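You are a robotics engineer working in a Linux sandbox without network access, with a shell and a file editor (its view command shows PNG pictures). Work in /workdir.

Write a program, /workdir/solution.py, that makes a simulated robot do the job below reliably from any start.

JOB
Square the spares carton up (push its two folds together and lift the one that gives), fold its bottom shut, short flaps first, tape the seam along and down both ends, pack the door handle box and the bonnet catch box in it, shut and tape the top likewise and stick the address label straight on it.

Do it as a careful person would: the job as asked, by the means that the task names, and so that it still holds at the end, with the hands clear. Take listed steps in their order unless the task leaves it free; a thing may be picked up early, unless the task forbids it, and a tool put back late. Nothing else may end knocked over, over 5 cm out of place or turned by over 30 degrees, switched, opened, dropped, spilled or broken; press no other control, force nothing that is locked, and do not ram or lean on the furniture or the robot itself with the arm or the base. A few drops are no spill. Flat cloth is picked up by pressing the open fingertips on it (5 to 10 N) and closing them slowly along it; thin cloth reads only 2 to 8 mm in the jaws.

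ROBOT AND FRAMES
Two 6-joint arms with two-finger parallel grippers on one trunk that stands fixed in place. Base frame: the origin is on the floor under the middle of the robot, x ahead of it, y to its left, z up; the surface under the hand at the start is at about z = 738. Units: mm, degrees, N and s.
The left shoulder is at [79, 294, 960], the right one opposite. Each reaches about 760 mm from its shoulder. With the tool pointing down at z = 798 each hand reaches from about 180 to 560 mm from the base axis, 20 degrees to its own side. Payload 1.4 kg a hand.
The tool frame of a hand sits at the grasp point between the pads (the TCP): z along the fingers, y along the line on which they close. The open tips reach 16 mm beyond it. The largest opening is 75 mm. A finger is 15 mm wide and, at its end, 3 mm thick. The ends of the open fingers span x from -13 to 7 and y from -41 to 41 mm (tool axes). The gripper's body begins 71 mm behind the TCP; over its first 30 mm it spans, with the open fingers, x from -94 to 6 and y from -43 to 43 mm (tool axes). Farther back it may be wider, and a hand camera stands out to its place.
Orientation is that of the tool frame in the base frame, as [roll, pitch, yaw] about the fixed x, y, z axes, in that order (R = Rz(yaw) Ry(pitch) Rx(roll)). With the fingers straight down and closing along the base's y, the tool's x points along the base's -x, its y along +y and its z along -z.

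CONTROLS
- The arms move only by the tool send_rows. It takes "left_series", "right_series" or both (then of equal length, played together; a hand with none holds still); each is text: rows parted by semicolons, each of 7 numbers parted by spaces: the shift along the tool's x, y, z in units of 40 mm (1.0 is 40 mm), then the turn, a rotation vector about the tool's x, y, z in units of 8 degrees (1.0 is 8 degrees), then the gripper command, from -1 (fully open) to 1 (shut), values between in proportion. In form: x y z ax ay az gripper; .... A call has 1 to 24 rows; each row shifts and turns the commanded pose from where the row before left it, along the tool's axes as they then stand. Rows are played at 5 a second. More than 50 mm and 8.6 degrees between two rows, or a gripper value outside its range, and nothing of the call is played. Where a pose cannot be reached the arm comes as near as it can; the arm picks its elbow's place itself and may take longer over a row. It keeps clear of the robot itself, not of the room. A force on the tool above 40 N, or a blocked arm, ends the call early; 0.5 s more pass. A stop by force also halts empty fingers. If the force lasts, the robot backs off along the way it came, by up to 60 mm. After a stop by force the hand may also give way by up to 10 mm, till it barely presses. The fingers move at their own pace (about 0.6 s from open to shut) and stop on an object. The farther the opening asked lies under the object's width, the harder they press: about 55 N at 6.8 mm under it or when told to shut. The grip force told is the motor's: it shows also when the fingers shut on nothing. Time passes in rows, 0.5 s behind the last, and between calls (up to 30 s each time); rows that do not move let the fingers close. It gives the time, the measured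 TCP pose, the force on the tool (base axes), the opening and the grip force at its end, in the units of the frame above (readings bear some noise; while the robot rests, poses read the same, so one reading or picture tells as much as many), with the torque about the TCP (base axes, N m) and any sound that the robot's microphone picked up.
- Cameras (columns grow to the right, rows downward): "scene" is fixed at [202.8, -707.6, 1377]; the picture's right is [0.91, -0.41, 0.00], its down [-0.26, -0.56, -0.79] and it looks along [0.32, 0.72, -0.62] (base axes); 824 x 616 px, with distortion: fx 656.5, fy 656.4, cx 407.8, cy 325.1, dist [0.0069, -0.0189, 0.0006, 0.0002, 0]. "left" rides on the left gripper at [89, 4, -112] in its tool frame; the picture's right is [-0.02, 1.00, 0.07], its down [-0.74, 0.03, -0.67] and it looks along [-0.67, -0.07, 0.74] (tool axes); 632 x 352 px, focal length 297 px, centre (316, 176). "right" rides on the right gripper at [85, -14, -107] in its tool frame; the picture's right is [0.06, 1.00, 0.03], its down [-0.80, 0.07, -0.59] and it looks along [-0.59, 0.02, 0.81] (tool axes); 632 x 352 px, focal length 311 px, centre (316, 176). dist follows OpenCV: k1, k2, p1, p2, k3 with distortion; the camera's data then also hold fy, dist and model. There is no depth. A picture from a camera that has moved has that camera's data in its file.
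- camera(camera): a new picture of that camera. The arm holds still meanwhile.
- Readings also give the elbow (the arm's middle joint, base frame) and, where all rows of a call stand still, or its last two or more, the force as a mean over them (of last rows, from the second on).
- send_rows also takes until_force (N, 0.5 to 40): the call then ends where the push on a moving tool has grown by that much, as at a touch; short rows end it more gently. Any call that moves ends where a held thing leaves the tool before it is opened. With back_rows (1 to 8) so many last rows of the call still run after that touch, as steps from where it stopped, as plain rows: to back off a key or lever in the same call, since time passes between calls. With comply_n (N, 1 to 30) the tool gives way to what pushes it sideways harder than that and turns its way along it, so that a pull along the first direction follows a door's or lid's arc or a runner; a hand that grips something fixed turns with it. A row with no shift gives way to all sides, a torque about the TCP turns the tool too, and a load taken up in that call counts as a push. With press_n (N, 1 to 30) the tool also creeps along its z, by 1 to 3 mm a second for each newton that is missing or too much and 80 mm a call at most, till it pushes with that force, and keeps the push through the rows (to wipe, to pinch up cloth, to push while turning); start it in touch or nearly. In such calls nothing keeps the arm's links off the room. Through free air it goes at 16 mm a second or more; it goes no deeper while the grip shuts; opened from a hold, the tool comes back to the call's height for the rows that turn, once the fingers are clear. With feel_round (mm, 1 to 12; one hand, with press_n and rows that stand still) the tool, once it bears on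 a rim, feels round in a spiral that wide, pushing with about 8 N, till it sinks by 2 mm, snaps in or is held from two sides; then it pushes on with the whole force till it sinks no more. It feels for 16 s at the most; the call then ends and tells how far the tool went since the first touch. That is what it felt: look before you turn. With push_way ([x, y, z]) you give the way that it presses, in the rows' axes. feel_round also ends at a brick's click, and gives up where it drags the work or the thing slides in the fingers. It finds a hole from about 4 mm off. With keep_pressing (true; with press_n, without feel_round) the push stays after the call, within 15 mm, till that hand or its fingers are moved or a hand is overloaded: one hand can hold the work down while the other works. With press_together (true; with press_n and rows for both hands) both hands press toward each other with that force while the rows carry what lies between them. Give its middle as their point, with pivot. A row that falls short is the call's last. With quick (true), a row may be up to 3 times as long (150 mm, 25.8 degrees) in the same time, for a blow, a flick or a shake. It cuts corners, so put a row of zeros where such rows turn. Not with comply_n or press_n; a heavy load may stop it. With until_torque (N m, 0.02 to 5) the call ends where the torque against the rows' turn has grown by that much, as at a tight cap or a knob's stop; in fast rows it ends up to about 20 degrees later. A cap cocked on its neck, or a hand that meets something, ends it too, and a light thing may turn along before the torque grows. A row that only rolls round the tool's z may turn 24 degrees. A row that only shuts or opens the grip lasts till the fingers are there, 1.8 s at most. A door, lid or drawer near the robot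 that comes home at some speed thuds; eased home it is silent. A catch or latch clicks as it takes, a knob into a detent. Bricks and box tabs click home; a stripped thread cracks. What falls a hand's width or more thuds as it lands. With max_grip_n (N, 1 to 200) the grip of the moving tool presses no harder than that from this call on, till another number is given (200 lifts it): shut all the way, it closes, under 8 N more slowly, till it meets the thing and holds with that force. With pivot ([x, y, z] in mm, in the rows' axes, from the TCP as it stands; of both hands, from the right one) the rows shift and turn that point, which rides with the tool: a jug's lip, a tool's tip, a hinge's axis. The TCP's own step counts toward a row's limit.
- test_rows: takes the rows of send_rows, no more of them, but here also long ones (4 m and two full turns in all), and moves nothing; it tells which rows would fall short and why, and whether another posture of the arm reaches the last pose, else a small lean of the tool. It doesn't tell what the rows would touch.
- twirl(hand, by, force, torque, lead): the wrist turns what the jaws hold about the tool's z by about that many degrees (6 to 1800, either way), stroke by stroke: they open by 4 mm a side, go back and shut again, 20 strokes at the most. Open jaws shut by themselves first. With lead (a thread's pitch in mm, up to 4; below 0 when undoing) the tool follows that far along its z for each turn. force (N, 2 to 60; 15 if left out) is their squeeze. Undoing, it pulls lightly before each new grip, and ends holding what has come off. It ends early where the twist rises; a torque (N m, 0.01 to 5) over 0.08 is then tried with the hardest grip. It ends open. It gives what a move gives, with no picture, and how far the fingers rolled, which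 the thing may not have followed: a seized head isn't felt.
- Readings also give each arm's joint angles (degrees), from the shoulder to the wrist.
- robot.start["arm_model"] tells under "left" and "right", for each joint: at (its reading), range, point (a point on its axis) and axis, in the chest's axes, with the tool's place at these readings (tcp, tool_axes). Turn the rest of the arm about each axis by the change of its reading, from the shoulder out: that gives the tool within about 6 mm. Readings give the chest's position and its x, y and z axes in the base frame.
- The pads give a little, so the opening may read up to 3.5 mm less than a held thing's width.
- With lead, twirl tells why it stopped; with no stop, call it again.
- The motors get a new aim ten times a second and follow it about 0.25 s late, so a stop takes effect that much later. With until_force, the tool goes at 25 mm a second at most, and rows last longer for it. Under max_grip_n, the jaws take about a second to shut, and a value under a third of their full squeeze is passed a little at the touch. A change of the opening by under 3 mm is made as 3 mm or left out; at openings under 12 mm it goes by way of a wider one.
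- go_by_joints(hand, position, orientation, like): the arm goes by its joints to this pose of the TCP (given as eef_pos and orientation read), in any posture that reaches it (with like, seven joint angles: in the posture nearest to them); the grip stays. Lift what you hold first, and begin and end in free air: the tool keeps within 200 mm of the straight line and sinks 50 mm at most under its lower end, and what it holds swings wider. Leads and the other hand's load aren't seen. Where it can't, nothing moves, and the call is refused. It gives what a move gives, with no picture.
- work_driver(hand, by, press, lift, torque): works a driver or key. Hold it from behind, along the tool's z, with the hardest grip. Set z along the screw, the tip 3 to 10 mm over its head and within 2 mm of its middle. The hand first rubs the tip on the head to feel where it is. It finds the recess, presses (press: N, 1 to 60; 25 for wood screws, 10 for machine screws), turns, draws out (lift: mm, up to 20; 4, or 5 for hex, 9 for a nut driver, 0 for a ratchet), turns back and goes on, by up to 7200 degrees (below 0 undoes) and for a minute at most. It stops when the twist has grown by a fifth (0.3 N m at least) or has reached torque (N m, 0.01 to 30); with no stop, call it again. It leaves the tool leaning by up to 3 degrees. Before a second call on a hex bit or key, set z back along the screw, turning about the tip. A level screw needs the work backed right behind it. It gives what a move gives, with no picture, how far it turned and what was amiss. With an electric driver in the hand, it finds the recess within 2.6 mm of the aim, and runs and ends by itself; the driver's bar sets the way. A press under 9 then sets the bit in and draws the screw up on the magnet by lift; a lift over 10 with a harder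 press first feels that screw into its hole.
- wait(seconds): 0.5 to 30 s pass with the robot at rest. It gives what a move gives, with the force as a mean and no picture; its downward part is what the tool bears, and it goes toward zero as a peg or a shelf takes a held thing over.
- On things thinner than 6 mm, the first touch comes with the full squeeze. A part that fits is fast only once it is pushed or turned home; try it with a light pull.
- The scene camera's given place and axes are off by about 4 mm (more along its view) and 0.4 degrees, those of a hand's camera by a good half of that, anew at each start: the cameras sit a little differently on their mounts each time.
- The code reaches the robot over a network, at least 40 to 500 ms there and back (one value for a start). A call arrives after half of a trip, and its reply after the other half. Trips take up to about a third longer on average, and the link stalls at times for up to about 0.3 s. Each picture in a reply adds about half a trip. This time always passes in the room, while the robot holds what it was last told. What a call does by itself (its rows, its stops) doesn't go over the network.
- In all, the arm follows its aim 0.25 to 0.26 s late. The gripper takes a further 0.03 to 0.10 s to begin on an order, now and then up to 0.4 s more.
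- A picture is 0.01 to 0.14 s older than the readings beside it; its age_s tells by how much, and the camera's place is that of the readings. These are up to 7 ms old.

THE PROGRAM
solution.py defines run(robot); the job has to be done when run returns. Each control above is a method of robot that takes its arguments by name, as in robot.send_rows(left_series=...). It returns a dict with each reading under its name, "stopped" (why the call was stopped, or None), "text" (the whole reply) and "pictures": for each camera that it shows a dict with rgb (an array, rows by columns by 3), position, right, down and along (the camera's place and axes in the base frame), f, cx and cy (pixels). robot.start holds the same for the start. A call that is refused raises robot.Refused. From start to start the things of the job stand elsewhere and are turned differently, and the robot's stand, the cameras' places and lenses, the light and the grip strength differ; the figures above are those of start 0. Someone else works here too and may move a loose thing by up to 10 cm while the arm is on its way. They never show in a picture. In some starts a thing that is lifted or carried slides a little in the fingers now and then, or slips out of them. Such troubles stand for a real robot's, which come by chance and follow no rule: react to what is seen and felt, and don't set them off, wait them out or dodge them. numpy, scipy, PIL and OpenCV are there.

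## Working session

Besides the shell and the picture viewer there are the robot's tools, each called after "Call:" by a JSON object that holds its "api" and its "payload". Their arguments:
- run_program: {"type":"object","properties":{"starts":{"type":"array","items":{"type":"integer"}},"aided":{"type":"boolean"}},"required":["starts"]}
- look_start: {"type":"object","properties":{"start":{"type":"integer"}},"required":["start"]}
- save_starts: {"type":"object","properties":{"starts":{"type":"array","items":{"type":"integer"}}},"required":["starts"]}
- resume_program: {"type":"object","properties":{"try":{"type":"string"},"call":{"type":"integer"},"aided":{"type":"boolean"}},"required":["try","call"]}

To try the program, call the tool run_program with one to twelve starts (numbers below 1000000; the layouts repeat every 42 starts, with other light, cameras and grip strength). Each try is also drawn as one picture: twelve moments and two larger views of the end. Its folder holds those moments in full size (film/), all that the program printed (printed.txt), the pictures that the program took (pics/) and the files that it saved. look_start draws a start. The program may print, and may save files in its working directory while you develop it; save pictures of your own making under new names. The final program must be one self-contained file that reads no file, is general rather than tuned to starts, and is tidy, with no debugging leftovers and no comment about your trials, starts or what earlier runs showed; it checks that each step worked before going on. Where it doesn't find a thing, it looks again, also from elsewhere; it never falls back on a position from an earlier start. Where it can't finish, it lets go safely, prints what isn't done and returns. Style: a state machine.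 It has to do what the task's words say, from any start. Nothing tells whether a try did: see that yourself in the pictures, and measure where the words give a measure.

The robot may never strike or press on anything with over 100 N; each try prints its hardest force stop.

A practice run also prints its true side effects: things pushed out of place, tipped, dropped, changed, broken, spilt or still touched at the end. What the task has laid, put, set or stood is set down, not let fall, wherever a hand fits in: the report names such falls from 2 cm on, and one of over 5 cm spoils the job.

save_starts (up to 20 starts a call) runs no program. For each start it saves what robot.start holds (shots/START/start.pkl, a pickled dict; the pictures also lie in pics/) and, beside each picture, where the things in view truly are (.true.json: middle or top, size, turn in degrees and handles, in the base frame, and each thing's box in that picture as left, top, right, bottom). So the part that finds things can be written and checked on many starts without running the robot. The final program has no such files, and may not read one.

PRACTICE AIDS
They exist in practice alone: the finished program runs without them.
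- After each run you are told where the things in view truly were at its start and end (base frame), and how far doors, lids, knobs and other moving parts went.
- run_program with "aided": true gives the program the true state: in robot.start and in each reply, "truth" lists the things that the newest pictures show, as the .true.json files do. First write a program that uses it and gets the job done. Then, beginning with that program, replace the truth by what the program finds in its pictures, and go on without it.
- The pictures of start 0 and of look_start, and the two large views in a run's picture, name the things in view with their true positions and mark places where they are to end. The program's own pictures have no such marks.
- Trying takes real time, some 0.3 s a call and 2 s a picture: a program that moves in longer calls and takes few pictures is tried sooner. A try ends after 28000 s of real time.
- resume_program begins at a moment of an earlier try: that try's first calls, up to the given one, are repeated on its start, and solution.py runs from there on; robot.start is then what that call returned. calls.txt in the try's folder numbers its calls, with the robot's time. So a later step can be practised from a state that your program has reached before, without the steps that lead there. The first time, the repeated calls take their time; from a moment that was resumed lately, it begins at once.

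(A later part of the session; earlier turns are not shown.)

```bash
cd /workdir && wc -l src/*.py && cat src/job.py
```

```text
    90 src/dev0.py
   170 src/dev1.py
   288 src/eyes.py
    52 src/hooks.py
    63 src/hooks2.py
  1041 src/job.py
   223 src/kin.py
   144 src/kin0.py
   181 src/kin_old.py
   362 src/rig.py
   557 src/things.py
   309 src/ways.py
  3480 total


# ---------------------------------------------------------------- looking and handling

HOME = {"left": vec(-50, -5, 95, 80, 0, 0), "right": vec(36, -18, 108, 80, 0, 0)}
REST = {"left": vec(-35, -38, 108, 80, 0, 0), "right": vec(-5, -38, 108, 80, 0, 0)}
FOLDED = vec(0, -55, 112, 82, 0, 0)
UNSEEN_ROOM = [block(np.eye(4), (0, -1500, 0), (1500, 1500, 855)),
               block(level(158, 321, 0, -38), (0, 0, 0), (1500, 900, 2500)),
               block(np.eye(4), (520, -1500, 0), (1500, 1500, 1040)),
               block(np.eye(4), (290, -1500, 0), (1500, -400, 1040))]
SURVEY = {"left": [(330, 170), (560, 100), (420, -130)],
          "right": [(300, 250), (560, 100), (420, -130), (450, -560), (190, -520)]}
# Where the carton best stands (x, y, yaws) for each piece of work, and the ground that it then takes.
STANDS = {"short": (378, -70, (-83, -77, -89)), "long": (385, -70, (-41, -48, -34)),
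          "tape": (412, -100, (-43,)), "turn": (400, -85, (-55, -63, -47))}
GROUND = dict.fromkeys(STANDS, ((-122, -92, 0), (122, 92, 100))) | {"turn": ((-118, -170, 0), (118, 135, 100))}


def spread_out(postures, count):
    """Picks postures that differ most, in the order of a short round trip."""
    scaled = postures / postures.std(0)
    distance = np.linalg.norm(scaled[:, None] - scaled, axis=-1)
    picked = [0]
    while len(picked) < count:
        picked.append(distance[picked].min(0).argmax())
    trip = [picked.pop()]
    while picked:
        trip.append(min(picked, key=lambda i: np.linalg.norm(postures[i] - postures[trip[-1]])))
        picked.remove(trip[-1])
    return postures[trip]


def room_for(points, frames, blocks):
    """For each frame, how far the points, given in that frame, stay from the blocks."""
    return gaps_to_blocks((apply(frames, points), 0), blocks).min(-1)


def effort(start, goals):
    """A measure, in mm, of the way from a pose on the bench to each of some others."""
    turn = np.degrees(np.arccos(np.clip(goals[..., :3, 0] @ start[:3, 0], -1, 1)))
    return np.linalg.norm(goals[..., :3, 3] - start[:3, 3], axis=-1) + 2 * turn


def first_good(choices, merit, enough):
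    """The first choice whose merit is enough, or else the best one."""
    merits = []
    for choice in choices:
        merits.append(merit(choice))
        if merits[-1] >= enough:
            break
    return choices[np.argmax(merits)]


def nearer_hand(thing):
    return min(HANDS, key=lambda hand: np.linalg.norm(BASE[hand] - thing.middle))


def from_above(frames, grips):
    """For each frame and grip, the poses over the grip and at it."""
    at = frames[..., None, :, :] @ grips
    return np.stack([pose(65 * Z) @ at, at], -3)


class Worker:
    """Knows where the things are, and handles them."""

    def __init__(self, robot):
        self.rig = Rig(robot)
        self.eyes, self.arms = Eyes(self.rig), self.rig.arms
        self.carton, self.gun, self.feeder = Carton(), Gun(), Feeder()
        self.boxes = [SmallBox("door handle box", "red", 128.0, (.346, .276)),
                      SmallBox("bonnet catch box", "blue", 84.0, (.611, .447))]
        self.bench = self.leaflet = None
        self.waiting, self.packed, self.stands = list(self.boxes), [], {}

    def things(self, *but):
        """The things that stand on the bench."""
        away = [*but, *self.packed, *[arm.thing for arm in self.arms.values()]]
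        return [thing for thing in (self.carton, self.gun, self.feeder, self.leaflet, *self.boxes)
                if thing not in away]

    def blocks(self, *but):
        return [part for thing in self.things(*but) for part in thing.blocks()]

    def room(self, *but):
        return self.bench.blocks() + self.blocks(*but) if self.leaflet else UNSEEN_ROOM

    def rest(self, hand):
        self.rig.travel(hand, link_frames(hand, REST[hand])[-1], self.room())

    def travel(self, hand, goal):
        """If the hand finds no free way, first the other hand and then this one go to rest."""
        for mover in (other_hand(hand), hand):
            with suppress(NoRoom):
                return self.rig.travel(hand, goal, self.room())
            if not self.arms[mover].busy:
                with suppress(NoRoom):
                    self.rest(mover)
        return self.rig.travel(hand, goal, self.room())

    def plan(self, hand, make, options, but=(), **demands):
        """The best of a hand's ways; the things named in but may be touched."""
        return make(*self.rig.choose(hand, make, options, self.room(*but), **demands))

    def best_room(self, hand, make, options, blocks, opening=0, other=None):
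        """The most room that any of a hand's ways has."""
        ways = np.array([poses_of(make(*option)) for option in itertools.product(*options)])
        return self.rig.rate(hand, ways, blocks, opening, other=other).max()

    def plan_both(self, make, options, cost, thing=None, hands=HANDS):
        """The best ways of the hands at the carton or another thing."""
        ways, other = {}, None
        for hand in hands:
            ways[hand] = self.plan(hand, partial(make, hand), options, [thing or self.carton],
                                   cost=partial(cost, hand), other=other)
            other = shunned(arm_balls(hand, joints_for(hand, poses_of(ways[hand]))[0], 0))
        return ways

    def begin(self, ways, **openings):
        self.rig.jaws(**dict.fromkeys(ways, 0) | openings)
        for hand in set(HANDS) - set(ways):
            if not self.arms[hand].busy:
                self.rest(hand)
        for hand, way in ways.items():
            self.travel(hand, way[0])
        for hand, way in ways.items():
            if apart(self.arms[hand].aim, poses_of(way)[0])[0] > 1:
                self.rig.travel(hand, way[0], self.room())

    def along(self, ways, first, last, step=8):
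        self.rig.follow(step, 5, **{hand: way[first:last] for hand, way in ways.items()})

    def look_over(self, thing, hands, attempt=0):
        views, turn = [], rot(Z, 55 * attempt * (-1) ** attempt)
        for hand in hands:
            toward = unit((BASE[hand] - thing.middle) * (1, 1, 0))
            place = thing.middle + Z * (330 + 25 * attempt) + turn @ toward * thing.stand_off
            place[0] = max(place[0], 200)
            with suppress(NoRoom):
                views += self.eyes.look_at(hand, thing.middle, place, self.room(),
                                           turn @ thing.frame[:3, 0] * (thing is self.gun))
        return views + (self.eyes.look("scene") if thing is self.carton or attempt else [])

    def find_in(self, views, thing, reach=170):
        alike = [other for other in self.things() if other.name != thing.name
                 and (other is self.gun or other is self.feeder and not isinstance(thing, Carton))]
        return thing.follow([view.without(alike) for view in views], self.bench, reach,
                            self.bench.beyond() + [part for other in alike for part in other.blocks()])

    def scan(self, hand):
        """Takes pictures of all of the bench that a hand can look at."""
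        views = []
        for x, y in SURVEY[hand]:
            target = vec(x, y, 760)
            place = target + 370 * Z + 150 * unit(BASE[hand] - target) * (x > 200)
            with suppress(NoRoom):
                views += self.eyes.look_at(hand, target, place, self.room())
        return views

    def locate(self, thing, hands=HANDS):
        """Looks where a thing is now; if it is not seen, it looks again from elsewhere."""
        for attempt, reach in enumerate((170, 250, 500, 700)):
            views = self.look_over(thing, hands, attempt)
            if attempt == 3:
                views += self.scan(hands[-1])
            if views and self.find_in(views, thing, reach):
                return views
        raise Trouble(f"the {thing.name} was not found")

    def find_any_way(self, views, thing, reach):
        """Finds a thing of which it is not known on which face it lies."""
        found = [guess for guess in thing.guesses() if views and self.find_in(views, guess, reach)]
        if found:
            vars(thing).update(vars(max(found, key=lambda guess: guess.support(views)[0])))
        return bool(found)

    def locate_either_way(self):
        views = self.look_over(self.carton, HANDS)
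        return views if self.find_any_way(views, self.carton, 250) else self.locate(self.carton)

    def locate_fallen(self, thing):
        """Looks from several sides where a thing has come to rest, and on which face."""
        views, found = [], False
        for attempt in range(3):
            views += self.look_over(thing, [nearer_hand(thing)], attempt)
            if attempt == 1 and not found:
                views += self.scan("right") + self.scan("left")
            shown = [view.without([self.leaflet] + [self.carton] * (thing is self.gun)) for view in views]
            found = self.find_any_way(shown, thing, 250 if found else 700)
        if not found:
            raise Trouble(f"the {thing.name} was not found")

    def pick(self, hand, thing, grip, views, squeeze=None):
        """Takes a thing that the views have just shown, after a last look from above it."""
        rig, seen_at = self.rig, thing.frame
        self.begin({hand: [shifted(seen_at @ grip, 65 * Z)]}, **{hand: min(thing.girth + 26, 75)})
        rig.settle(hand)
        last = self.eyes.look(hand)
        if not self.find_in(last, thing) or effort(seen_at, thing.frame) > 45:
            raise Trouble(f"the {thing.name} is no longer where it was")
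        if effort(seen_at, thing.frame) < 25:
            self.find_in(views + last, thing)
        rig.go(10, **{hand: thing.frame @ grip})
        rig.settle(hand)
        for _ in range(2):
            rig.jaws(squeeze or thing.squeeze, **{hand: 0})
        self.arms[hand].take(thing, grip)
        if self.arms[hand].holds:
            rig.go(8, **{hand: shifted(thing.frame @ grip, 60 * Z)})
        if not self.arms[hand].holds:
            raise Trouble(f"the {thing.name} is not in the jaws as it should be")

    def put_down(self, hand, goal):
        rig, arm = self.rig, self.arms[hand]
        thing, at = arm.thing, goal @ arm.grip
        if arm.aim[2, 3] > at[2, 3] + 30:
            self.travel(hand, shifted(at, 60 * Z))
        rig.go(10, **{hand: shifted(at, 15 * Z)})
        rig.settle(hand)
        arm.point = apply(inv(arm.grip), thing.balance)
        rig.go(5, **{hand: (at, -Z * thing.weight)})
        thing.put(goal)
        thing.fallen = False
        arm.take(None)
        arm.push = NO_PUSH
        rig.jaws(**{hand: min(thing.girth + 20, 75)})
        rig.go(12, **{hand: shifted(at, 65 * Z)})

    def grip_room(self, hand, thing, frames, grips):
        """The room that each grip has on the thing in each frame."""
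        opening = min(thing.girth + 26, 75)
        pads = [(-3, side * (opening / 2 + 2), -4, 3) for side in EITHER]
        return self.rig.rate(hand, from_above(frames, grips), self.room(thing), opening, pads)

    def carry(self, thing, hands, grips, goals, views):
        """Carries a thing to the first of the goals that a hand can take it to."""
        choices = []
        for hand in hands if len(goals) else ():
            here = self.grip_room(hand, thing, thing.frame, grips)
            usable = grips[here > min(6, max(here.max() - 1, -3))]
            if len(usable):
                rooms = np.minimum(self.grip_room(hand, thing, np.array(goals), usable), 10)
                choices += [(first, hand, usable[rooms[first].argmax()])
                            for first in np.flatnonzero(rooms.max(1) > 2)[:1]]
        if choices:
            first, hand, grip = min(choices)
            self.pick(hand, thing, grip, views)
            return self.put_down(hand, goals[first])
        raise NoRoom(f"no hand can carry the {thing.name} to a free place")

    def drag(self, thing, tracks, press):
        """Draws a thing by fingertips that press on it, each along its track."""
        ways = self.plan_both(lambda hand, *option: dragging_way(hand, tracks[hand], press, *option),
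                              DRAGGING, lambda hand, pitch, roll: abs(pitch - 10) / 4 + abs(roll) / 9,
                              thing, tracks)
        self.begin(ways)
        self.along(ways, 1, -2)
        self.rig.steer({hand: way[-3] for hand, way in ways.items()}, NO_PUSH)
        self.along(ways, -2, None)

    def draw_nearer(self, thing, grips, hands=HANDS):
        """Draws a thing by a fingertip on its top to where it can be gripped."""
        span = vec(*range(-240, 241, 20))
        goals = self.bench.places(thing.x + span, thing.y + span, [thing.yaw])
        goals = goals[(room_for(thing.outline(), goals, self.bench.beyond()) > 10) & (effort(thing.frame, goals) > 30)]
        gripped = np.max([self.grip_room(hand, thing, goals, grips).max(1) for hand in hands], 0) > 14
        for goal in sorted(goals[gripped], key=partial(effort, thing.frame)):
            gaps = room_for(thing.outline(), np.linspace(thing.frame, goal, 12), self.blocks(thing))
            behind = np.sign(apply(inv(goal), thing.middle)[1])
            top = thing.balance[0], thing.girth * behind / 4, thing.size[2] + 2
            for hand in HANDS if gaps.min() >= min(8, gaps[0] - 2) else ():
                with suppress(NoRoom):
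                    self.drag(thing, {hand: [apply(thing.frame, top), apply(goal, top)]}, 3.5 + 1.7 * thing.weight)
                    return thing.put(goal)
        raise NoRoom(f"the {thing.name} is out of reach")

    def park(self, box, zones, packer):
        """Puts a box outside some zones, if it can be where the hand that is to pack it can take it."""
        with_fingers = patch(-box.size / 2 - 20 * Y, box.size / 2 + 20 * Y)
        grips = box_grips(box, (0, 8, 15, 22, 30, 45), (0, 18, -18), (0, 12, -12))
        goals = self.bench.places(range(200, 720, 20), range(-200, 420, 20), range(0, 360, 20))
        goals = goals[room_for(box.outline(), goals, zones + self.bench.beyond()) > 8]
        goals = goals[room_for(with_fingers, goals, self.blocks(box)) > 8]
        handy = self.grip_room(packer, box, goals, box_grips(box)).max(1) > 12
        for _ in range(4):
            views = self.locate(box, [nearer_hand(box)])
            with suppress(NoRoom):
                return self.carry(box, HANDS, grips, goals[np.argsort(effort(box.frame, goals) - 1000 * handy)], views)
            self.draw_nearer(box, grips)
        raise Trouble(f"the {box.name} could not be moved")

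    def gun_sweep(self, top, grip):
        """The balls of the right arm and the gun on their way down the carton's near end."""
        arm = copy.copy(self.arms["right"])
        arm.take(self.gun, grip)
< truncated lines 311-724 >
...}, 0)
        elif gun.lie:
            self.flip_gun(self.locate(gun, ["right"]))
        else:
            self.move_gun(self.gun_places(TAKING_UP), self.locate(gun, ["right"]))
            if not gun.fallen:
                return "recover"
        gun.fallen = True
        self.locate_fallen(gun)
        return "fetch_gun"

    def sight_roller(self):
        """Looks how the gun now sits in the jaws."""
        arm = self.arms["right"]
        held, arm.held = HeldGun(arm.place, arm.grip), ()
        firm = held.sight(*self.eyes.look("left"))
        arm.take(self.gun, held.grip)
        if not firm:
            raise Trouble("the tape gun has shifted in the jaws")

    def tape(self):
        """Holds the flaps shut and tapes up the far end, along the seam and down the near end."""
        carton, rig, gun_hand = self.carton, self.rig, self.arms["right"]

        def stations(path):
            return taping_way(carton.top, gun_hand.grip, path)

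        self.locate(carton, ["left"])
        shut = {"left": self.plan("left", partial(shutting_way, carton.top), SHUTTING, [carton], opening=70)}
        self.begin(shut, left=70)
        rig.go(12, right=shifted(gun_hand.aim, 40 * Z))
        self.travel("right", stations(TAPE_APPROACH)[0])
        rig.settle("right")
        self.sight_roller()
        press = {"left": self.plan("left", partial(steadying_way, carton.top), PRESSING, [carton], ample=30,
                                   cost=lambda bearing, tilt, roll: tilt / 3,
                                   other=self.gun_sweep(carton.top, gun_hand.grip))}
        self.along(shut, 1, 5)
        if self.arms["left"].lag[2] < -20:
            raise Trouble("the flaps do not shut")
        ajar, carton.back, carton.front = carton.back, 90.0, 90.0
        rig.track("right", stations(TAPE_APPROACH[1:]))
        rig.sounds = ""
        rig.track("right", stations(TAPE_START))
        carton.put(carton.frame @ pose(np.clip(5.5 - gun_hand.lag @ carton.frame[:3, 0], -9, 9) * X))
        rig.track("right", stations(TAPE_UP))
        for hop in (18, 22, 26):
            rig.track("right", stations([(106, hop, 84, 0.2), (99, 12.5, 85, 2)]))
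            if gun_hand.lag @ carton.frame[:3, 0] > -4:
                break
        rig.track("right", stations(TAPE_ON))
        if "rip" not in rig.sounds:
            carton.back = carton.front = ajar
            raise Trouble("the tape did not take")
        gun_hand.take(self.gun, pose((gun_hand.lag[2] - 2) * X) @ gun_hand.grip)
        self.along(shut, 5, None, 12)
        self.rest("left")
        rig.track("right", stations(TAPE_ALONG))
        self.begin(press)
        self.along(press, 1, None)
        rig.track("right", stations(TAPE_DOWN + TAPE_CUT))
        rig.follow(10, 4, right=stations(TAPE_LEAVE))
        rig.follow(12, left=press["left"][::-1])
        with suppress(NoRoom):
            self.rest("left")
        self.put_down("right", self.gun.frame)
        return "check_tape"

    def check_tape(self):
        """Looks at the seam and at both ends; where tape is missing, it is taped again."""
        carton = self.carton
        views = self.locate(carton)
        if carton.back + carton.front < 144:
            return "take_gun"
        for aside, (hand, end) in itertools.product((-100, -40, -160), OUTWARD.items()):
            if not np.all(carton.tape_contrast(views)[1 + end] > 0.07):
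                target, place = apply(carton.top, [(109 * end, 0, -40), (295 * end, aside, 115)])
                with suppress(NoRoom):
                    views += self.eyes.look_at(hand, target, place, self.room())
        bare = max(np.count_nonzero(contrast < 0.07) for contrast in carton.tape_contrast(views))
        if bare < 2:
            self.done.add(f"tape the {self.end}")
        elif self.visits["check_tape", len(self.packed)] < 4:
            raise Trouble("the tape does not cover the seam")
        return "make_way" if self.packed else "turn"

    def turn(self):
        """Turns the carton over on to its taped bottom."""
        carton = self.carton
        self.slide(self.stand_for("turn"))
        ways = self.plan_both(partial(turning_way, carton), CLAMPING,
                              lambda hand, side, tilt, lean: abs(abs(lean) - 30) / 2)
        self.begin(ways)
        self.along(ways, 1, 8)
        self.along(ways, 8, None)
        carton.put(carton.frame @ pose(30 * Y))
        return "check_turn"

    def check_turn(self):
        """Looks which way up the carton has come down."""
        carton = self.carton
        seam = apply(carton.frame, [[(x, 0, 181) for x in range(-80, 81, 10)]])
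        carton.set_flaps(upper=0.0, lower=90)
        views = self.locate_either_way()
        if carton.lying:
            return "stand_up"
        if sum(view.sample(view.shows("tape"), seam).sum() for view in views) < 0:
            return "pack"
        carton.set_flaps(upper=90.0, lower=0)
        self.locate(carton)
        return "turn"

    def free_stands(self, xs, ys, yaws):
        """Those of some places to which the carton can be slid, the nearest first."""
        carton, frames = self.carton, self.bench.places(xs, ys, yaws)
        frames = frames[(room_for(patch((-120, -90), (120, 90)), frames, self.blocks(carton)) > 0)
                        & (room_for(patch((-85, -55), (85, 55)), frames, self.bench.beyond()) > 0)]
        return [frame for frame in sorted(frames, key=partial(effort, carton.frame))
                if self.room_to_slide(frame) > 7]

    @contextmanager
    def carton_at(self, frame):
        """For planning, takes the carton to stand elsewhere."""
        true_frame = self.carton.frame
        self.carton.put(frame)
        yield
        self.carton.put(true_frame)

    def room_to_pack(self, frame, hand):
        """The room that a hand has to take the next box and pack it, with the carton in a frame."""
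        box = self.waiting[0]
        with self.carton_at(frame):
            room = self.grip_room(hand, box, box.frame, box_grips(box)).max()
            if room < 2:
                return room
            return min(room, self.best_room(hand, partial(packing_way, self.carton, box, not self.packed), PACKING,
                                            self.room(self.carton), box.girth) - 5)

    def arrange(self):
        """Slides the carton to where a hand can pack the next box, or else moves the box too."""
        carton = self.carton
        frames = self.free_stands(range(350, 441, 30), range(-230, 11, 40), (-50, -75)) + [carton.frame]
        choice = first_good(list(itertools.product(frames, HANDS)), lambda choice: self.room_to_pack(*choice), 10)
        if self.room_to_pack(*choice) > 5 and effort(carton.frame, choice[0]) > 20:
            self.slide(choice[0])
            return "pack"
        self.slide(min(frames, key=lambda frame: max(frame[1, 3], -215)))
        try:
            self.park(self.waiting[0], [block(carton.frame, (-160, -90, 0), (160, 90, 100))], "right")
        except NoRoom:
            self.waiting.reverse()
        return "pack"

    def pack(self):
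        """Puts the next box into the carton."""
        carton, rig, box = self.carton, self.rig, self.waiting[0]
        views, grips = self.locate(box, [nearer_hand(box)]), box_grips(box)
        if carton.contains(box):
            return "check_pack"
        hand = max(HANDS, key=partial(self.room_to_pack, carton.frame))
        if self.room_to_pack(carton.frame, hand) < 2:
            return "arrange"
        way = self.plan(hand, partial(packing_way, carton, box, not self.packed), PACKING, [carton], opening=box.girth,
                        cost=lambda end, pitch, lean: (pitch + abs(lean)) / 3)
        self.pick(hand, box, first_good(grips, lambda grip: self.grip_room(hand, box, box.frame, grip[None])[0], 7), views)
        self.travel(hand, way[0])
        rig.settle(hand)
        rig.follow(10, 5, **{hand: way[1:-1] + [(way[-1], -3.5 * Z)]})
        box.put(way[-1] @ inv(self.arms[hand].grip))
        box.fallen = False
        self.arms[hand].take(None)
        self.arms[hand].push = -2 * Z
        rig.jaws(**{hand: self.arms[hand].width + 10})
        rig.follow(12, 5, **{hand: way[::-1]})
        return "check_pack"

    def check_pack(self):
        """Looks whether the box lies in the carton."""
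        carton, box = self.carton, self.waiting[0]
        if not any(self.find_in([view], box) and carton.contains(box) for view in self.locate(carton)[:-1]):
            box.fallen = True
            raise Trouble(f"the {box.name} is not seen in the carton")
        if box.fallen and not self.packed and apply(inv(carton.frame) @ box.frame, box.outline())[:, 1].min() < 12:
            return "sweep"
        self.packed.append(self.waiting.pop(0))
        self.done.add(f"pack the {box.name}")
        return "pack" if self.waiting else "fold_short"

    def sweep(self):
        """Pushes the first box, which has fallen into the carton, aside to make room for the second."""
        carton, box = self.carton, self.waiting[0]
        make, box.fallen = partial(sweeping_way, carton, box), False
        hand = max(HANDS, key=lambda hand: self.best_room(hand, make, PACKING, self.room(carton)))
        ways = {hand: self.plan(hand, make, PACKING, [carton], cost=lambda end, pitch, lean: (pitch + abs(lean)) / 3)}
        self.begin(ways)
        self.rig.settle(hand)
        self.along(ways, 1, None, 10)
        return "check_pack"

    def label_way(self, side, pitch, slant):
        return (peeling_way(self.feeder, label_grip(side, pitch, slant))
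                + labelling_way(self.carton.top, side, slant))

    def label_room(self):
        return self.room(self.feeder) + Thing.blocks(self.feeder)

    def make_way(self):
        """Slides the carton to where it lets the left hand come at the label nearly level."""
        def merit(frame):
            with self.carton_at(frame):
                return self.best_room("left", self.label_way, (EITHER, (14, 22), PEELING[2]),
                                      self.label_room())

        self.locate(self.feeder, ["left"])
        frames = self.free_stands((380, 410, 440), range(-230, -100, 40), (-75, -58, -41))
        self.slide(first_good([self.carton.frame, *frames], merit, 7))
        return "peel"

    def peel(self):
        """Peels the label off the feeder."""
        rig, arm = self.rig, self.arms["left"]
        self.rest("right")
        self.locate(self.feeder, ["left"])
        rig.jaws(left=0)
        empty = arm.width
        self.label_hold = rig.choose("left", self.label_way, PEELING, self.label_room(), ample=7,
                                     cost=lambda side, pitch, slant: pitch + abs(slant) / 3)
        way = self.label_way(*self.label_hold)
        self.begin({"left": way}, left=32)
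        rig.go(8, left=way[1])
        rig.settle("left")
        rig.follow(4, left=way[2:4])
        rig.jaws(left=0)
        rig.follow(6, left=way[4:8])
        if arm.width < empty + 0.1:
            raise Trouble("the label is not in the jaws")
        arm.held, self.feeder.loaded = [(0, 0, 16, 5), (0, 0, 60, 45), (0, 0, 100, 45)], False
        return "label"

    def label(self):
        """Lays the label along the seam and presses it on."""
        carton, rig, arm = self.carton, self.rig, self.arms["left"]
        way = self.label_way(*self.label_hold)
        self.travel("left", way[8])
        arm.held = arm.held[:1]
        rig.settle("left")
        rig.follow(5, left=way[9:11])
        for along in (40, 0, -45):
            dab = {"right": self.plan("right", partial(pressing_way, carton.top, (along, 35), 8),
                                      PRESSING, [carton], other=arm.balls(), ample=20)}
            self.begin(dab)
            self.along(dab, 1, None)
            if along > 0:
                rig.jaws(left=10)
                arm.take(None)
                rig.go(5, left=way[11])
                self.rest("left")
            rig.follow(12, right=dab["right"][::-1])
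        return "check_label"

    def check_label(self):
        """Looks whether the label lies straight on its flap."""
        label = Label()
        self.rest("right")
        views = self.locate(self.carton)
        label.put(self.carton.top @ pose(36 * Y))
        aim = label.frame
        label.fit(views)
        if label.likeness(views) < 0.4 or apart(aim, label.frame)[0] > 35:
            raise Trouble("the label is not on the carton")
        if apart(aim, label.frame)[1] < 10:
            self.done.add("stick the label on straight")
        return "clear"

    def clear(self):
        """Puts the gun back as it was found and takes the hands away."""
        views = self.locate(self.gun, ["right"])
        if effort(self.gun_place, self.gun.frame) > 40:
            places = [blend(self.gun_place, self.gun.frame, part) for part in (0, 0.1, 0.2)]
            self.carry(self.gun, ["right"], GUN_GRIPS, places, views)
            return "clear"
        self.done.add("put the tape gun back")
        for hand in HANDS:
            self.rest(hand)
        return None

    def recover(self):
        """Gets clear after a trouble, and finds from the carton's state where to go on."""
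        self.back_off()
        if self.gun_place is None:
            return self.failed
        for thing in self.things():
            if thing.fallen:
                self.locate_fallen(thing)
        if self.gun.fallen:
            self.locate_either_way()
            return "fetch_gun"
        if self.failed in ("turn", "check_turn"):
            return "check_turn"
        self.locate_either_way()
        if self.carton.lying:
            return "lay_out" if self.carton.skew < 20 else "square" if self.carton.skew < 72 else "stand_up"
        if self.failed == "stand_up" and self.carton.lower:
            return "pack"
        return "label" if self.arms["left"].busy else GO_BACK.get(self.failed, self.failed)

    def give_up(self):
        for move in (self.back_off, *[partial(self.rest, hand) for hand in HANDS]):
            with suppress(Trouble, self.rig.robot.Refused):
                move()

    def run(self):
        state = "come_home"
        while state:
            self.visits[state, len(self.packed)] += 1
            if self.visits[state, len(self.packed)] > (12 if state == "recover" else 7):
                state = "give_up"
            try:
                state = self.step(state)
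            except (Trouble, self.rig.robot.Refused) as trouble:
                print(f"{state}: {trouble}")
                self.failed = self.failed if state in ("recover", "fetch_gun") else state
                state = "recover"
        undone = [step for step in STEPS if step not in self.done]
        print("Not done: " + "; ".join(undone) if undone else "The carton is packed, taped and labelled.")

    def step(self, state):
        return getattr(self, state)()


def run(robot):
    Job(robot).run()
```

```bash
cd /workdir && sed -n 305,730p src/job.py
```

```text
            for carton in (Carton.standing(frame, 0), Carton.standing(frame, 90)):
                if least > -5:
                    least = min(least, *[self.best_room(*move, blocks) for move in moves_of(work, carton)])
                if least > -5 and work == "tape":
                    least = min(least, self.best_room("left", partial(steadying_way, carton.top), PRESSING,
                                                      blocks, 0, self.gun_sweep(carton.top, TAPING_GRIP)))
            return least

        x, y, yaws = STANDS[work]
        liked = self.bench.at(x, y - 60 * bool(movable), yaws[0])
        frames = sorted(self.bench.places(range(x - 15, x + 61, 15), range(y - 120, y + 21, 20), yaws),
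                        key=partial(effort, liked))
        if apart(liked, self.carton.frame)[0] < 45 and min(yaws) - 3 < self.carton.yaw < max(yaws) + 3:
            frames.insert(0, self.carton.frame)
        return first_good(frames, room, 9)

    def room_to_slide(self, goal):
        return min(self.best_room(hand, partial(sliding_way, self.carton, goal, hand), SLIDING,
                                  self.room(self.carton)) for hand in HANDS)

    def slide(self, goal):
        """Slides the standing carton between the fingertips, and looks where it has got to."""
        carton = self.carton
        for _ in range(4):
            if effort(carton.frame, goal) < 20:
                return
            stop = first_good([blend(carton.frame, goal, part) for part in (1, .5, .3)], self.room_to_slide, 5)
            ways = self.plan_both(partial(sliding_way, carton, stop), SLIDING,
                                  lambda hand, side, tilt, lean: abs(abs(lean) - 25) / 3 + 9 * (tilt < 30))
            self.begin(ways)
            self.along(ways, 1, 4)
            self.rig.steer({hand: way[3] for hand, way in ways.items()}, stop[:3, 0])
            carton.put(stop)
            self.along(ways, 4, None)
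            self.locate(carton)
        if effort(carton.frame, goal) > 35:
            raise Trouble("the carton does not slide where it should")

    def crease(self):
        """Folds the long flaps in: first the far one, which then keeps the short flaps down."""
        def make(hand, *option):
            return creasing_way(carton.hinge(sides[hand]), getattr(carton, sides[hand]), hand == "right", *option)

        carton, sides = self.carton, {"left": "back", "right": "front"}
        ways = self.plan_both(make, CREASING, lambda hand, side, lean: 0.6 * abs(lean))
        self.begin(ways)
        for hand, ready in (("left", 1), ("right", 10)):
            self.along(ways, max(ready - 2, 0), ready + 1)
            self.rig.bend(hand, ways[hand][ready:ready + 7], -carton.hinge(sides[hand])[:3, 1])
        self.rig.wait(12)
        carton.back = carton.front = 50.0
        self.along(ways, -3, None, 12)

    def gun_places(self, ways, zones=()):
        """Places for the gun, clear of the work and of some zones, where the right hand has room
        for one of some ways that are given in the gun's frame. The nearest come first."""
        zones = [*zones, *[block(frame, (-200, -170, 0), (200, 135, 100)) for frame in self.stands.values()]]
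        goals = self.bench.places(range(180, 520, 20), range(-800, -340, 20), range(-45, 100, 5))
        goals = goals[room_for(patch((-100, -50), (130, 50)), goals, self.bench.beyond()) > 0]
        goals = goals[room_for(self.gun.outline(), goals, zones + self.blocks(self.gun)) > 12]
        goals = goals[self.room_at_gun(goals, ways).max(1) > 14]
        return sorted(goals, key=partial(effort, self.gun.frame))[:100]

    def room_at_gun(self, frames, ways):
        return np.stack([self.rig.rate("right", frames[..., None, :, :] @ way, self.room(self.gun), 48)
                         for way in ways], -1)

    def move_gun(self, places, views):
        """Carries the gun to one of some places, or else draws it to where that may be done."""
        gun = self.gun
        grips = ON_BACK @ GUN_GRIPS if gun.lie else GUN_GRIPS
        try:
            self.carry(gun, ["right"], grips, places, views)
        except NoRoom:
            self.draw_nearer(gun, grips[:6], ["right"])

    def flip_gun(self, views):
        """Turns over the gun that lies plate up: it swings down in a loose grip, and is laid
        down to the other side. Where there is no room for that, the gun is moved first."""
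        gun, rig, arm = self.gun, self.rig, self.arms["right"]
        options = list(itertools.product(*HOISTING))
        ups = ON_BACK @ np.array([hoisting_way(*option) for option in options])
        rooms = self.room_at_gun(gun.frame, ups).reshape(-1, len(HOISTING[2]))
        for (side, pitch), room in zip(itertools.product(*HOISTING[:2]), rooms):
            downs = [hoisting_way(-side, 47 - pitch, lean) for lean in HOISTING[2]]
            if room.max() > 4 and (goals := self.gun_places(downs)):
                break
        else:
            return self.move_gun(self.gun_places(ups[:len(HOISTING[2])]), views)
        up = ON_BACK @ hoisting_way(side, pitch, HOISTING[2][np.minimum(room, 12).argmax()])
        down = goals[0] @ downs[np.minimum(self.room_at_gun(goals[0], downs), 14).argmax()][::-1]
        self.pick("right", gun, up[1], views, 10)
        rig.follow(10, 5, right=list(gun.frame @ up[2:]))
        rig.jaws(30, right=0)
        gun.lie = 0
        gun.put(goals[0])
        arm.take(gun, gun_grip(-side, 102 - pitch, along=-122))
        self.travel("right", down[0])
        arm.take(None)
        rig.follow(8, 5, right=[(station, 2 * Z) for station in down[1:-1]])
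        rig.jaws(right=48)
        rig.go(12, right=down[-1])

    def back_off(self):
        """Eases all pushes, draws the hands clear and sets down what they still hold."""
        rig = self.rig
        for hand, arm in reversed(self.arms.items()):
            if arm.thing and not arm.holds:
                below = arm.place @ inv(arm.grip)
                arm.thing.put(self.bench.at(*below[:2, 3], heading(below[:3, 0])))
                arm.thing.fallen = True
                arm.take(None)
            with suppress(Trouble):
                rig.swing(hand, [arm.read_joints + arm.offsets])
                if not arm.thing and arm.width > arm.opening + 1:
                    rig.jaws(**{hand: min(arm.width + 15, 75)})
        for hand, arm in self.arms.items():
            ways = np.array([[shifted(arm.aim, 70 * unit(up * Z - back * arm.aim[:3, 2]))]
                             for up, back in ((0, 1), (1, 1), (1, 0))])
            room = rig.rate(hand, ways, self.room(), arm.width, arm.held,
                            self.arms[other_hand(hand)].balls())
            with suppress(Trouble):
                rig.go(10, **{hand: ways[room.argmax(), 0]})
                rig.realign(hand)
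        for hand, arm in self.arms.items():
            if arm.thing:
                self.put_down(hand, arm.thing.frame)


def box_grips(box, pitches=(6, 0, 12), places=(0,), rolls=(0,)):
    return np.array([pose(along * X) @ box_grip(box, side, pitch, roll)
                     for roll, along, pitch, side in itertools.product(rolls, places, pitches, EITHER)])


# ---------------------------------------------------------------- the job

STEPS = ("square the carton", "fold the bottom", "tape the bottom", "pack the door handle box",
         "pack the bonnet catch box", "fold the top", "tape the top", "stick the label on straight",
         "put the tape gun back")
GO_BACK = {"stand_up": "fold_short", "tape": "check_tape", "check_tape": "take_gun", "check_pack": "pack",
           "arrange": "pack", "sweep": "check_pack", "peel": "make_way", "label": "check_label", "check_label": "make_way"}


class Job(Worker):
    """The state machine: each state does a step, checks it, and names the next state."""

    def __init__(self, robot):
        super().__init__(robot)
        self.views, self.features = [], []
        self.gun_place = self.label_hold = None
        self.movable = list(self.boxes)
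        self.visits, self.done, self.failed = Counter(), set(), None

    @property
    def end(self):
        return "top" if self.packed else "bottom"

    def come_home(self):
        for hand, arm in self.arms.items():
            drawn_in = FOLDED if hand == "left" and arm.joints[0] > 0 else HOME[hand]
            arm.opening = 0
            self.rig.swing(hand, [np.r_[yaw, drawn_in[1:]] for yaw in (arm.joints[0], HOME[hand][0])]
                           + [HOME[hand]])
        return "survey"

    def look_around(self):
        """Takes pictures of the bench from many postures of each arm."""
        def keep(views):
            self.views += views
            self.features += [features_of(view) for view in views]

        rig, eyes, random = self.rig, self.eyes, self.eyes.random
        keep(eyes.look(*CAMERAS))
        for hand in HANDS[::-1]:
            marked = [vec(500, -200, 820)]
            for view, (rays, _) in zip(self.views, self.features):
                rays = rays @ view.place[:3, :3].T
                marked += list(view.place[:3, 3] + rays * (820 - view.place[2, 3]) / rays[:, 2:])
            middle = np.median([p for p in marked if 250 < p[0] < 950 and -750 < p[1] < 300], 0)
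            middle = 0.7 * middle + 0.3 * vec(400, -80, 740)
            places = random.uniform((50, -500, 980), (500, 300, 1280), (15000, 3))
            places = places[np.abs(np.linalg.norm(places - middle, axis=1) - 510) < 210]
            targets = middle + random.uniform(-70, 70, places.shape)
            for q in spread_out(eyes.viewpoints(hand, targets, places, UNSEEN_ROOM)[0], 18):
                with suppress(NoRoom):
                    rig.travel(hand, link_frames(hand, q)[-1], UNSEEN_ROOM)
                    keep(eyes.look(hand))
            keep(self.scan(hand))
            rig.travel(hand, link_frames(hand, HOME[hand])[-1], UNSEEN_ROOM)

    def survey(self):
        """Calibrates the arms and finds the bench and all that is on it."""
        def find(thing, views, **steps):
            thing.search(views, 700, taken)
            if self.bench:
                thing.put(self.bench.at(thing.x, thing.y, thing.yaw))
            thing.refine(thing.clearest(views, 16), x=7, y=7, yaw=4, **steps)
            if thing.likeness(thing.clearest(views, 3)) < thing.sure:
                raise Trouble(f"the {thing.name} was not found")

        self.look_around()
        spots = self.eyes.calibrate(self.views, self.features)
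        views, taken, self.bench = self.views[-47:], [], None
        find(self.carton, views, z=6)
        self.bench = Bench(views, self.carton.z)
        taken += self.bench.beyond()
        for thing in (self.gun, self.feeder):
            find(thing, views, z=6)
            taken += thing.blocks()
        self.bench.level_with([self.carton, self.gun, self.feeder])
        views = [view.without([self.gun, self.feeder]) for view in views]
        for box in self.boxes:
            find(box, views, length=8)
        self.leaflet = Leaflet(spots, self.bench)
        self.views, self.features = [], []
        return "note_gun"

    def note_gun(self):
        """Takes a close look at how the gun lies, for it is to be put back so."""
        self.locate(self.gun, ["right"])
        self.gun_place = self.gun.frame
        return "lay_out"

    def squares_at(self, frame, margin, movable):
        """Whether the flat carton can be squared and stood up from a pose."""
        carton, room = copy.copy(self.carton), self.room(self.carton, *movable)
        carton.put(frame)
        tube = copy.copy(carton)
        tube.open_to(85)
        steps = [(hand, partial(squaring_way, carton, hand), SQUARING) for hand in HANDS]
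        steps.append(("left", partial(standing_way, tube, self.stands["short"]), STANDING))
        return room_for(patch((-205, -60), (205, 60)), frame, self.bench.beyond()) > 10 and all(
            self.best_room(*step, room, 20) > margin for step in steps)

    def path_to_square(self, movable, margin):
        """The poses by which the flat carton comes to where it can be squared, if there are any."""
        start, fixed = self.carton.frame, self.blocks(self.carton, *movable)
        if self.squares_at(start, max(margin - 9, 0), movable):
            return [start]
        goals = self.bench.places(range(380, 500, 20), range(-330, -50, 30), range(-110, -79, 10))
        for goal, bow in itertools.product(sorted(goals, key=partial(effort, start)), (0, 40, 80)):
            aside = -bow * self.bench.frame[:3, 0]
            path = [shifted(blend(start, goal, t), aside * min(1, 5 * t, 5 - 5 * t))
                    for t in np.linspace(0, 1, 16)]
            gaps = room_for(patch((-182, -127), (182, 127)), np.array(path), fixed)
            if gaps.min() >= min(10, gaps[0] - 3) and self.squares_at(goal, margin, movable):
                return path
        return None

    def lay_out(self):
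        """Clears the work place and draws the flat carton to where both hands reach."""
        carton, boxes = self.carton, self.movable
        self.stands = self.stands or {work: self.stand_for(work, [*boxes, self.gun]) for work in STANDS}
        for margin, movable in itertools.product((18, 10, 4), (boxes, [*boxes, self.gun])):
            if path := self.path_to_square(movable, margin):
                zones = [block(frame, (-182, -127, 0), (182, 127, 100)) for frame in path]
                with suppress(NoRoom):
                    if self.gun in movable:
                        places = self.gun_places(TAKING_UP, zones + [block(path[-1], (0, -100, 0), (305, 100, 100))])
                        self.carry(self.gun, ["right"], GUN_GRIPS, places, self.locate(self.gun, ["right"]))
                    break
        else:
            raise Trouble("there is no room to square the carton")
        zones += [block(path[-1], (-240, -30, 0), (240, 30, 100))]
        zones += [block(frame, *GROUND[work]) for work, frame in self.stands.items()]
        for box in sorted(boxes, key=lambda box: box.x):
            try:
                if room_for(box.outline(), box.frame, zones) < 0:
                    self.park(box, zones, "left")
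            except NoRoom:
                boxes.remove(box)
                self.stands = {}
                return "lay_out"
        self.locate(carton)
        if effort(path[0], carton.frame) > 20:
            return "lay_out"
        if len(path) == 1:
            return "square"
        path = [frame for frame in path if apart(frame, path[0])[1] < 55]
        spread = rot(Z, -heading(path[len(path) // 2][:3, 0])) @ Y * 95
        self.drag(carton, {hand: [apply(frame, 13 * Z - OUTWARD[hand] * spread) for frame in path]
                           for hand in HANDS}, 4)
        carton.put(path[-1])
        self.locate(carton)
        return "lay_out"

    def square(self):
        """Pushes the folds together, lifts the one that gives and folds it well past square."""
        carton = self.carton
        ways = self.plan_both(
            partial(squaring_way, carton), SQUARING, lambda hand, side, tilt, twist:
            abs(tilt - (48 if hand == "left" else 39)) + abs(twist + 15 * OUTWARD[hand]) / 5)
        self.begin(ways, right=10)
        self.along(ways, 1, 2, 6)
        self.along(ways, 2, 5, 3)
        self.along(ways, 5, 10)
        tips = [apply(arm.place, TIP) for arm in self.arms.values()]
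        if carton.skew < 20 and not 312 < math.dist(*tips) < 348:
            self.rig.follow(8, 5, **{hand: [way[5][0], way[0]] for hand, way in ways.items()})
            raise Trouble("the fold did not give")
        self.along(ways, 10, OVERFOLDED)
        self.rig.wait(10)
        self.along(ways, OVERFOLDED, None, 10)
        carton.open_to(85.0)
        self.locate(carton)
        if carton.skew < 72:
            raise Trouble("the carton did not stay square")
        self.done.add("square the carton")
        return "stand_up"

    def stand_up(self):
        """Stands the lying carton up, with the end that faces the robot uppermost."""
        carton, rig, goal = self.carton, self.rig, self.stand_for("short")
        ways = {"left": self.plan("left", partial(standing_way, carton, goal), STANDING, [carton],
                                  cost=lambda side, lean, turn: (abs(lean + 35) + turn) / 3, opening=40)}
        self.begin(ways, left=60)
        self.along(ways, 1, 2, 12)
        self.arms["left"].opening = 20
        self.along(ways, 2, 3)
        rig.jaws(left=0)
        if not 1 < self.arms["left"].width < 9:
            raise Trouble("the flap is not in the jaws")
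        self.along(ways, 3, -2, 12)
        carton.lying = False
        carton.put(goal)
        rig.jaws(left=60)
        self.along(ways, -2, None, 12)
        self.locate_either_way()
        if carton.lying:
            raise Trouble("the carton does not stand")
        return "pack" if carton.lower else "fold_short"

    def fold_short(self):
        """Holds the tube square by its short flaps, and folds them in so far that they stay down."""
        carton, rig = self.carton, self.rig
        self.slide(self.stand_for("short"))
        carton.skew = 90.0
        rests = {hand: getattr(carton, hand) for hand in HANDS}
        gripping = [hand for hand in HANDS if rests[hand] <= UPRIGHT]
        first, second = sorted(HANDS, key=lambda hand: max(rests[hand], UPRIGHT))
        ways = self.plan_both(partial(folding_way, carton), FOLDING,
                              lambda hand, side, tilt, lean: tilt + abs(lean) / 3)
        self.begin(ways, **{hand: 60 if hand in gripping else FOLDING_OPENING for hand in HANDS})
        self.along(ways, 1, 3)
        for hand in reversed(gripping):
            rig.jaws(**{hand: 0})
        for hand, end, between in ((first, 10, ways[first][13:]), (second, 8, ways[first][18:13:-1])):
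            rig.jaws(**{hand: FOLDING_OPENING})
            rig.bend(hand, ways[hand][3:end], -carton.hinge(hand)[:3, 1])
            rig.follow(12, **{first: between})
        self.along(ways, 7, 12)
        rig.wait(14)
        self.along(ways, 12, 16, 10)
        carton.left = carton.right = 85.0
        self.locate(carton)
        if min(carton.left, carton.right) < 66:
            raise Trouble("the short flaps do not stay down")
        return "fold_long"

    def fold_long(self):
        """Folds the long flaps in over the short ones."""
        carton, rig = self.carton, self.rig
        self.slide(self.stand_for("long"))
        if max(carton.back, carton.front) < 28 and min(carton.left, carton.right) < 58:
            return "fold_short"
        if carton.back < 28:
            hinge = carton.hinge("back")
            ways = {"left": self.plan("left", partial(tucking_way, hinge), TUCKING, [carton]),
                    "right": self.plan("right", partial(pinning_way, hinge), PINNING, [carton])}
            self.begin(ways, left=40, right=75)
            self.along(ways, 1, 2, 12)
            rig.jaws(left=0)
            rig.go(8, right=ways["right"][2])
            rig.follow(8, 4, left=ways["left"][2:5])
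            rig.wait(10)
            rig.go(left=ways["left"][5])
            rig.jaws(left=40)
            rig.go(12, left=ways["left"][6], right=ways["right"][0])
            carton.back = 35.0
            self.locate(carton)
        self.crease()
        self.locate(carton)
        if min(carton.back, carton.front) < 42:
            raise Trouble("the long flaps do not stay down")
        self.done.add(f"fold the {self.end}")
        return "take_gun"

    def take_gun(self):
        """Places the carton for taping and takes the gun up, which may have to be turned first."""
        gun = self.gun
        self.slide(self.stand_for("tape"))
        if min(self.carton.back, self.carton.front) < 33:
            return "fold_long"
        views = self.locate(gun, ["right"])
        if self.room_at_gun(gun.frame[None], TAKING_UP).max() > 4:
            self.pick("right", gun, TAPING_GRIP, views)
            return "tape"
        self.move_gun(self.gun_places(TAKING_UP), views)
        return "take_gun"

    def fetch_gun(self):
        """Lays the gun, which has fallen, on its plate again and clear of the work."""
        gun = self.gun
        if gun.lie % 180:
            track = apply(gun.frame, [(26, 7 + y * sin(gun.lie), 88) for y in (-52, 60)])
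            self.drag(gun, {nearer_hand(gun): track}, 0)
        elif gun.lie:
            self.flip_gun(self.locate(gun, ["right"]))
        else:
            self.move_gun(self.gun_places(TAKING_UP), self.locate(gun, ["right"]))
            if not gun.fallen:
                return "recover"
        gun.fallen = True
        self.locate_fallen(gun)
        return "fetch_gun"

    def sight_roller(self):
        """Looks how the gun now sits in the jaws."""
        arm = self.arms["right"]
        held, arm.held = HeldGun(arm.place, arm.grip), ()
        firm = held.sight(*self.eyes.look("left"))
        arm.take(self.gun, held.grip)
        if not firm:
            raise Trouble("the tape gun has shifted in the jaws")

    def tape(self):
```

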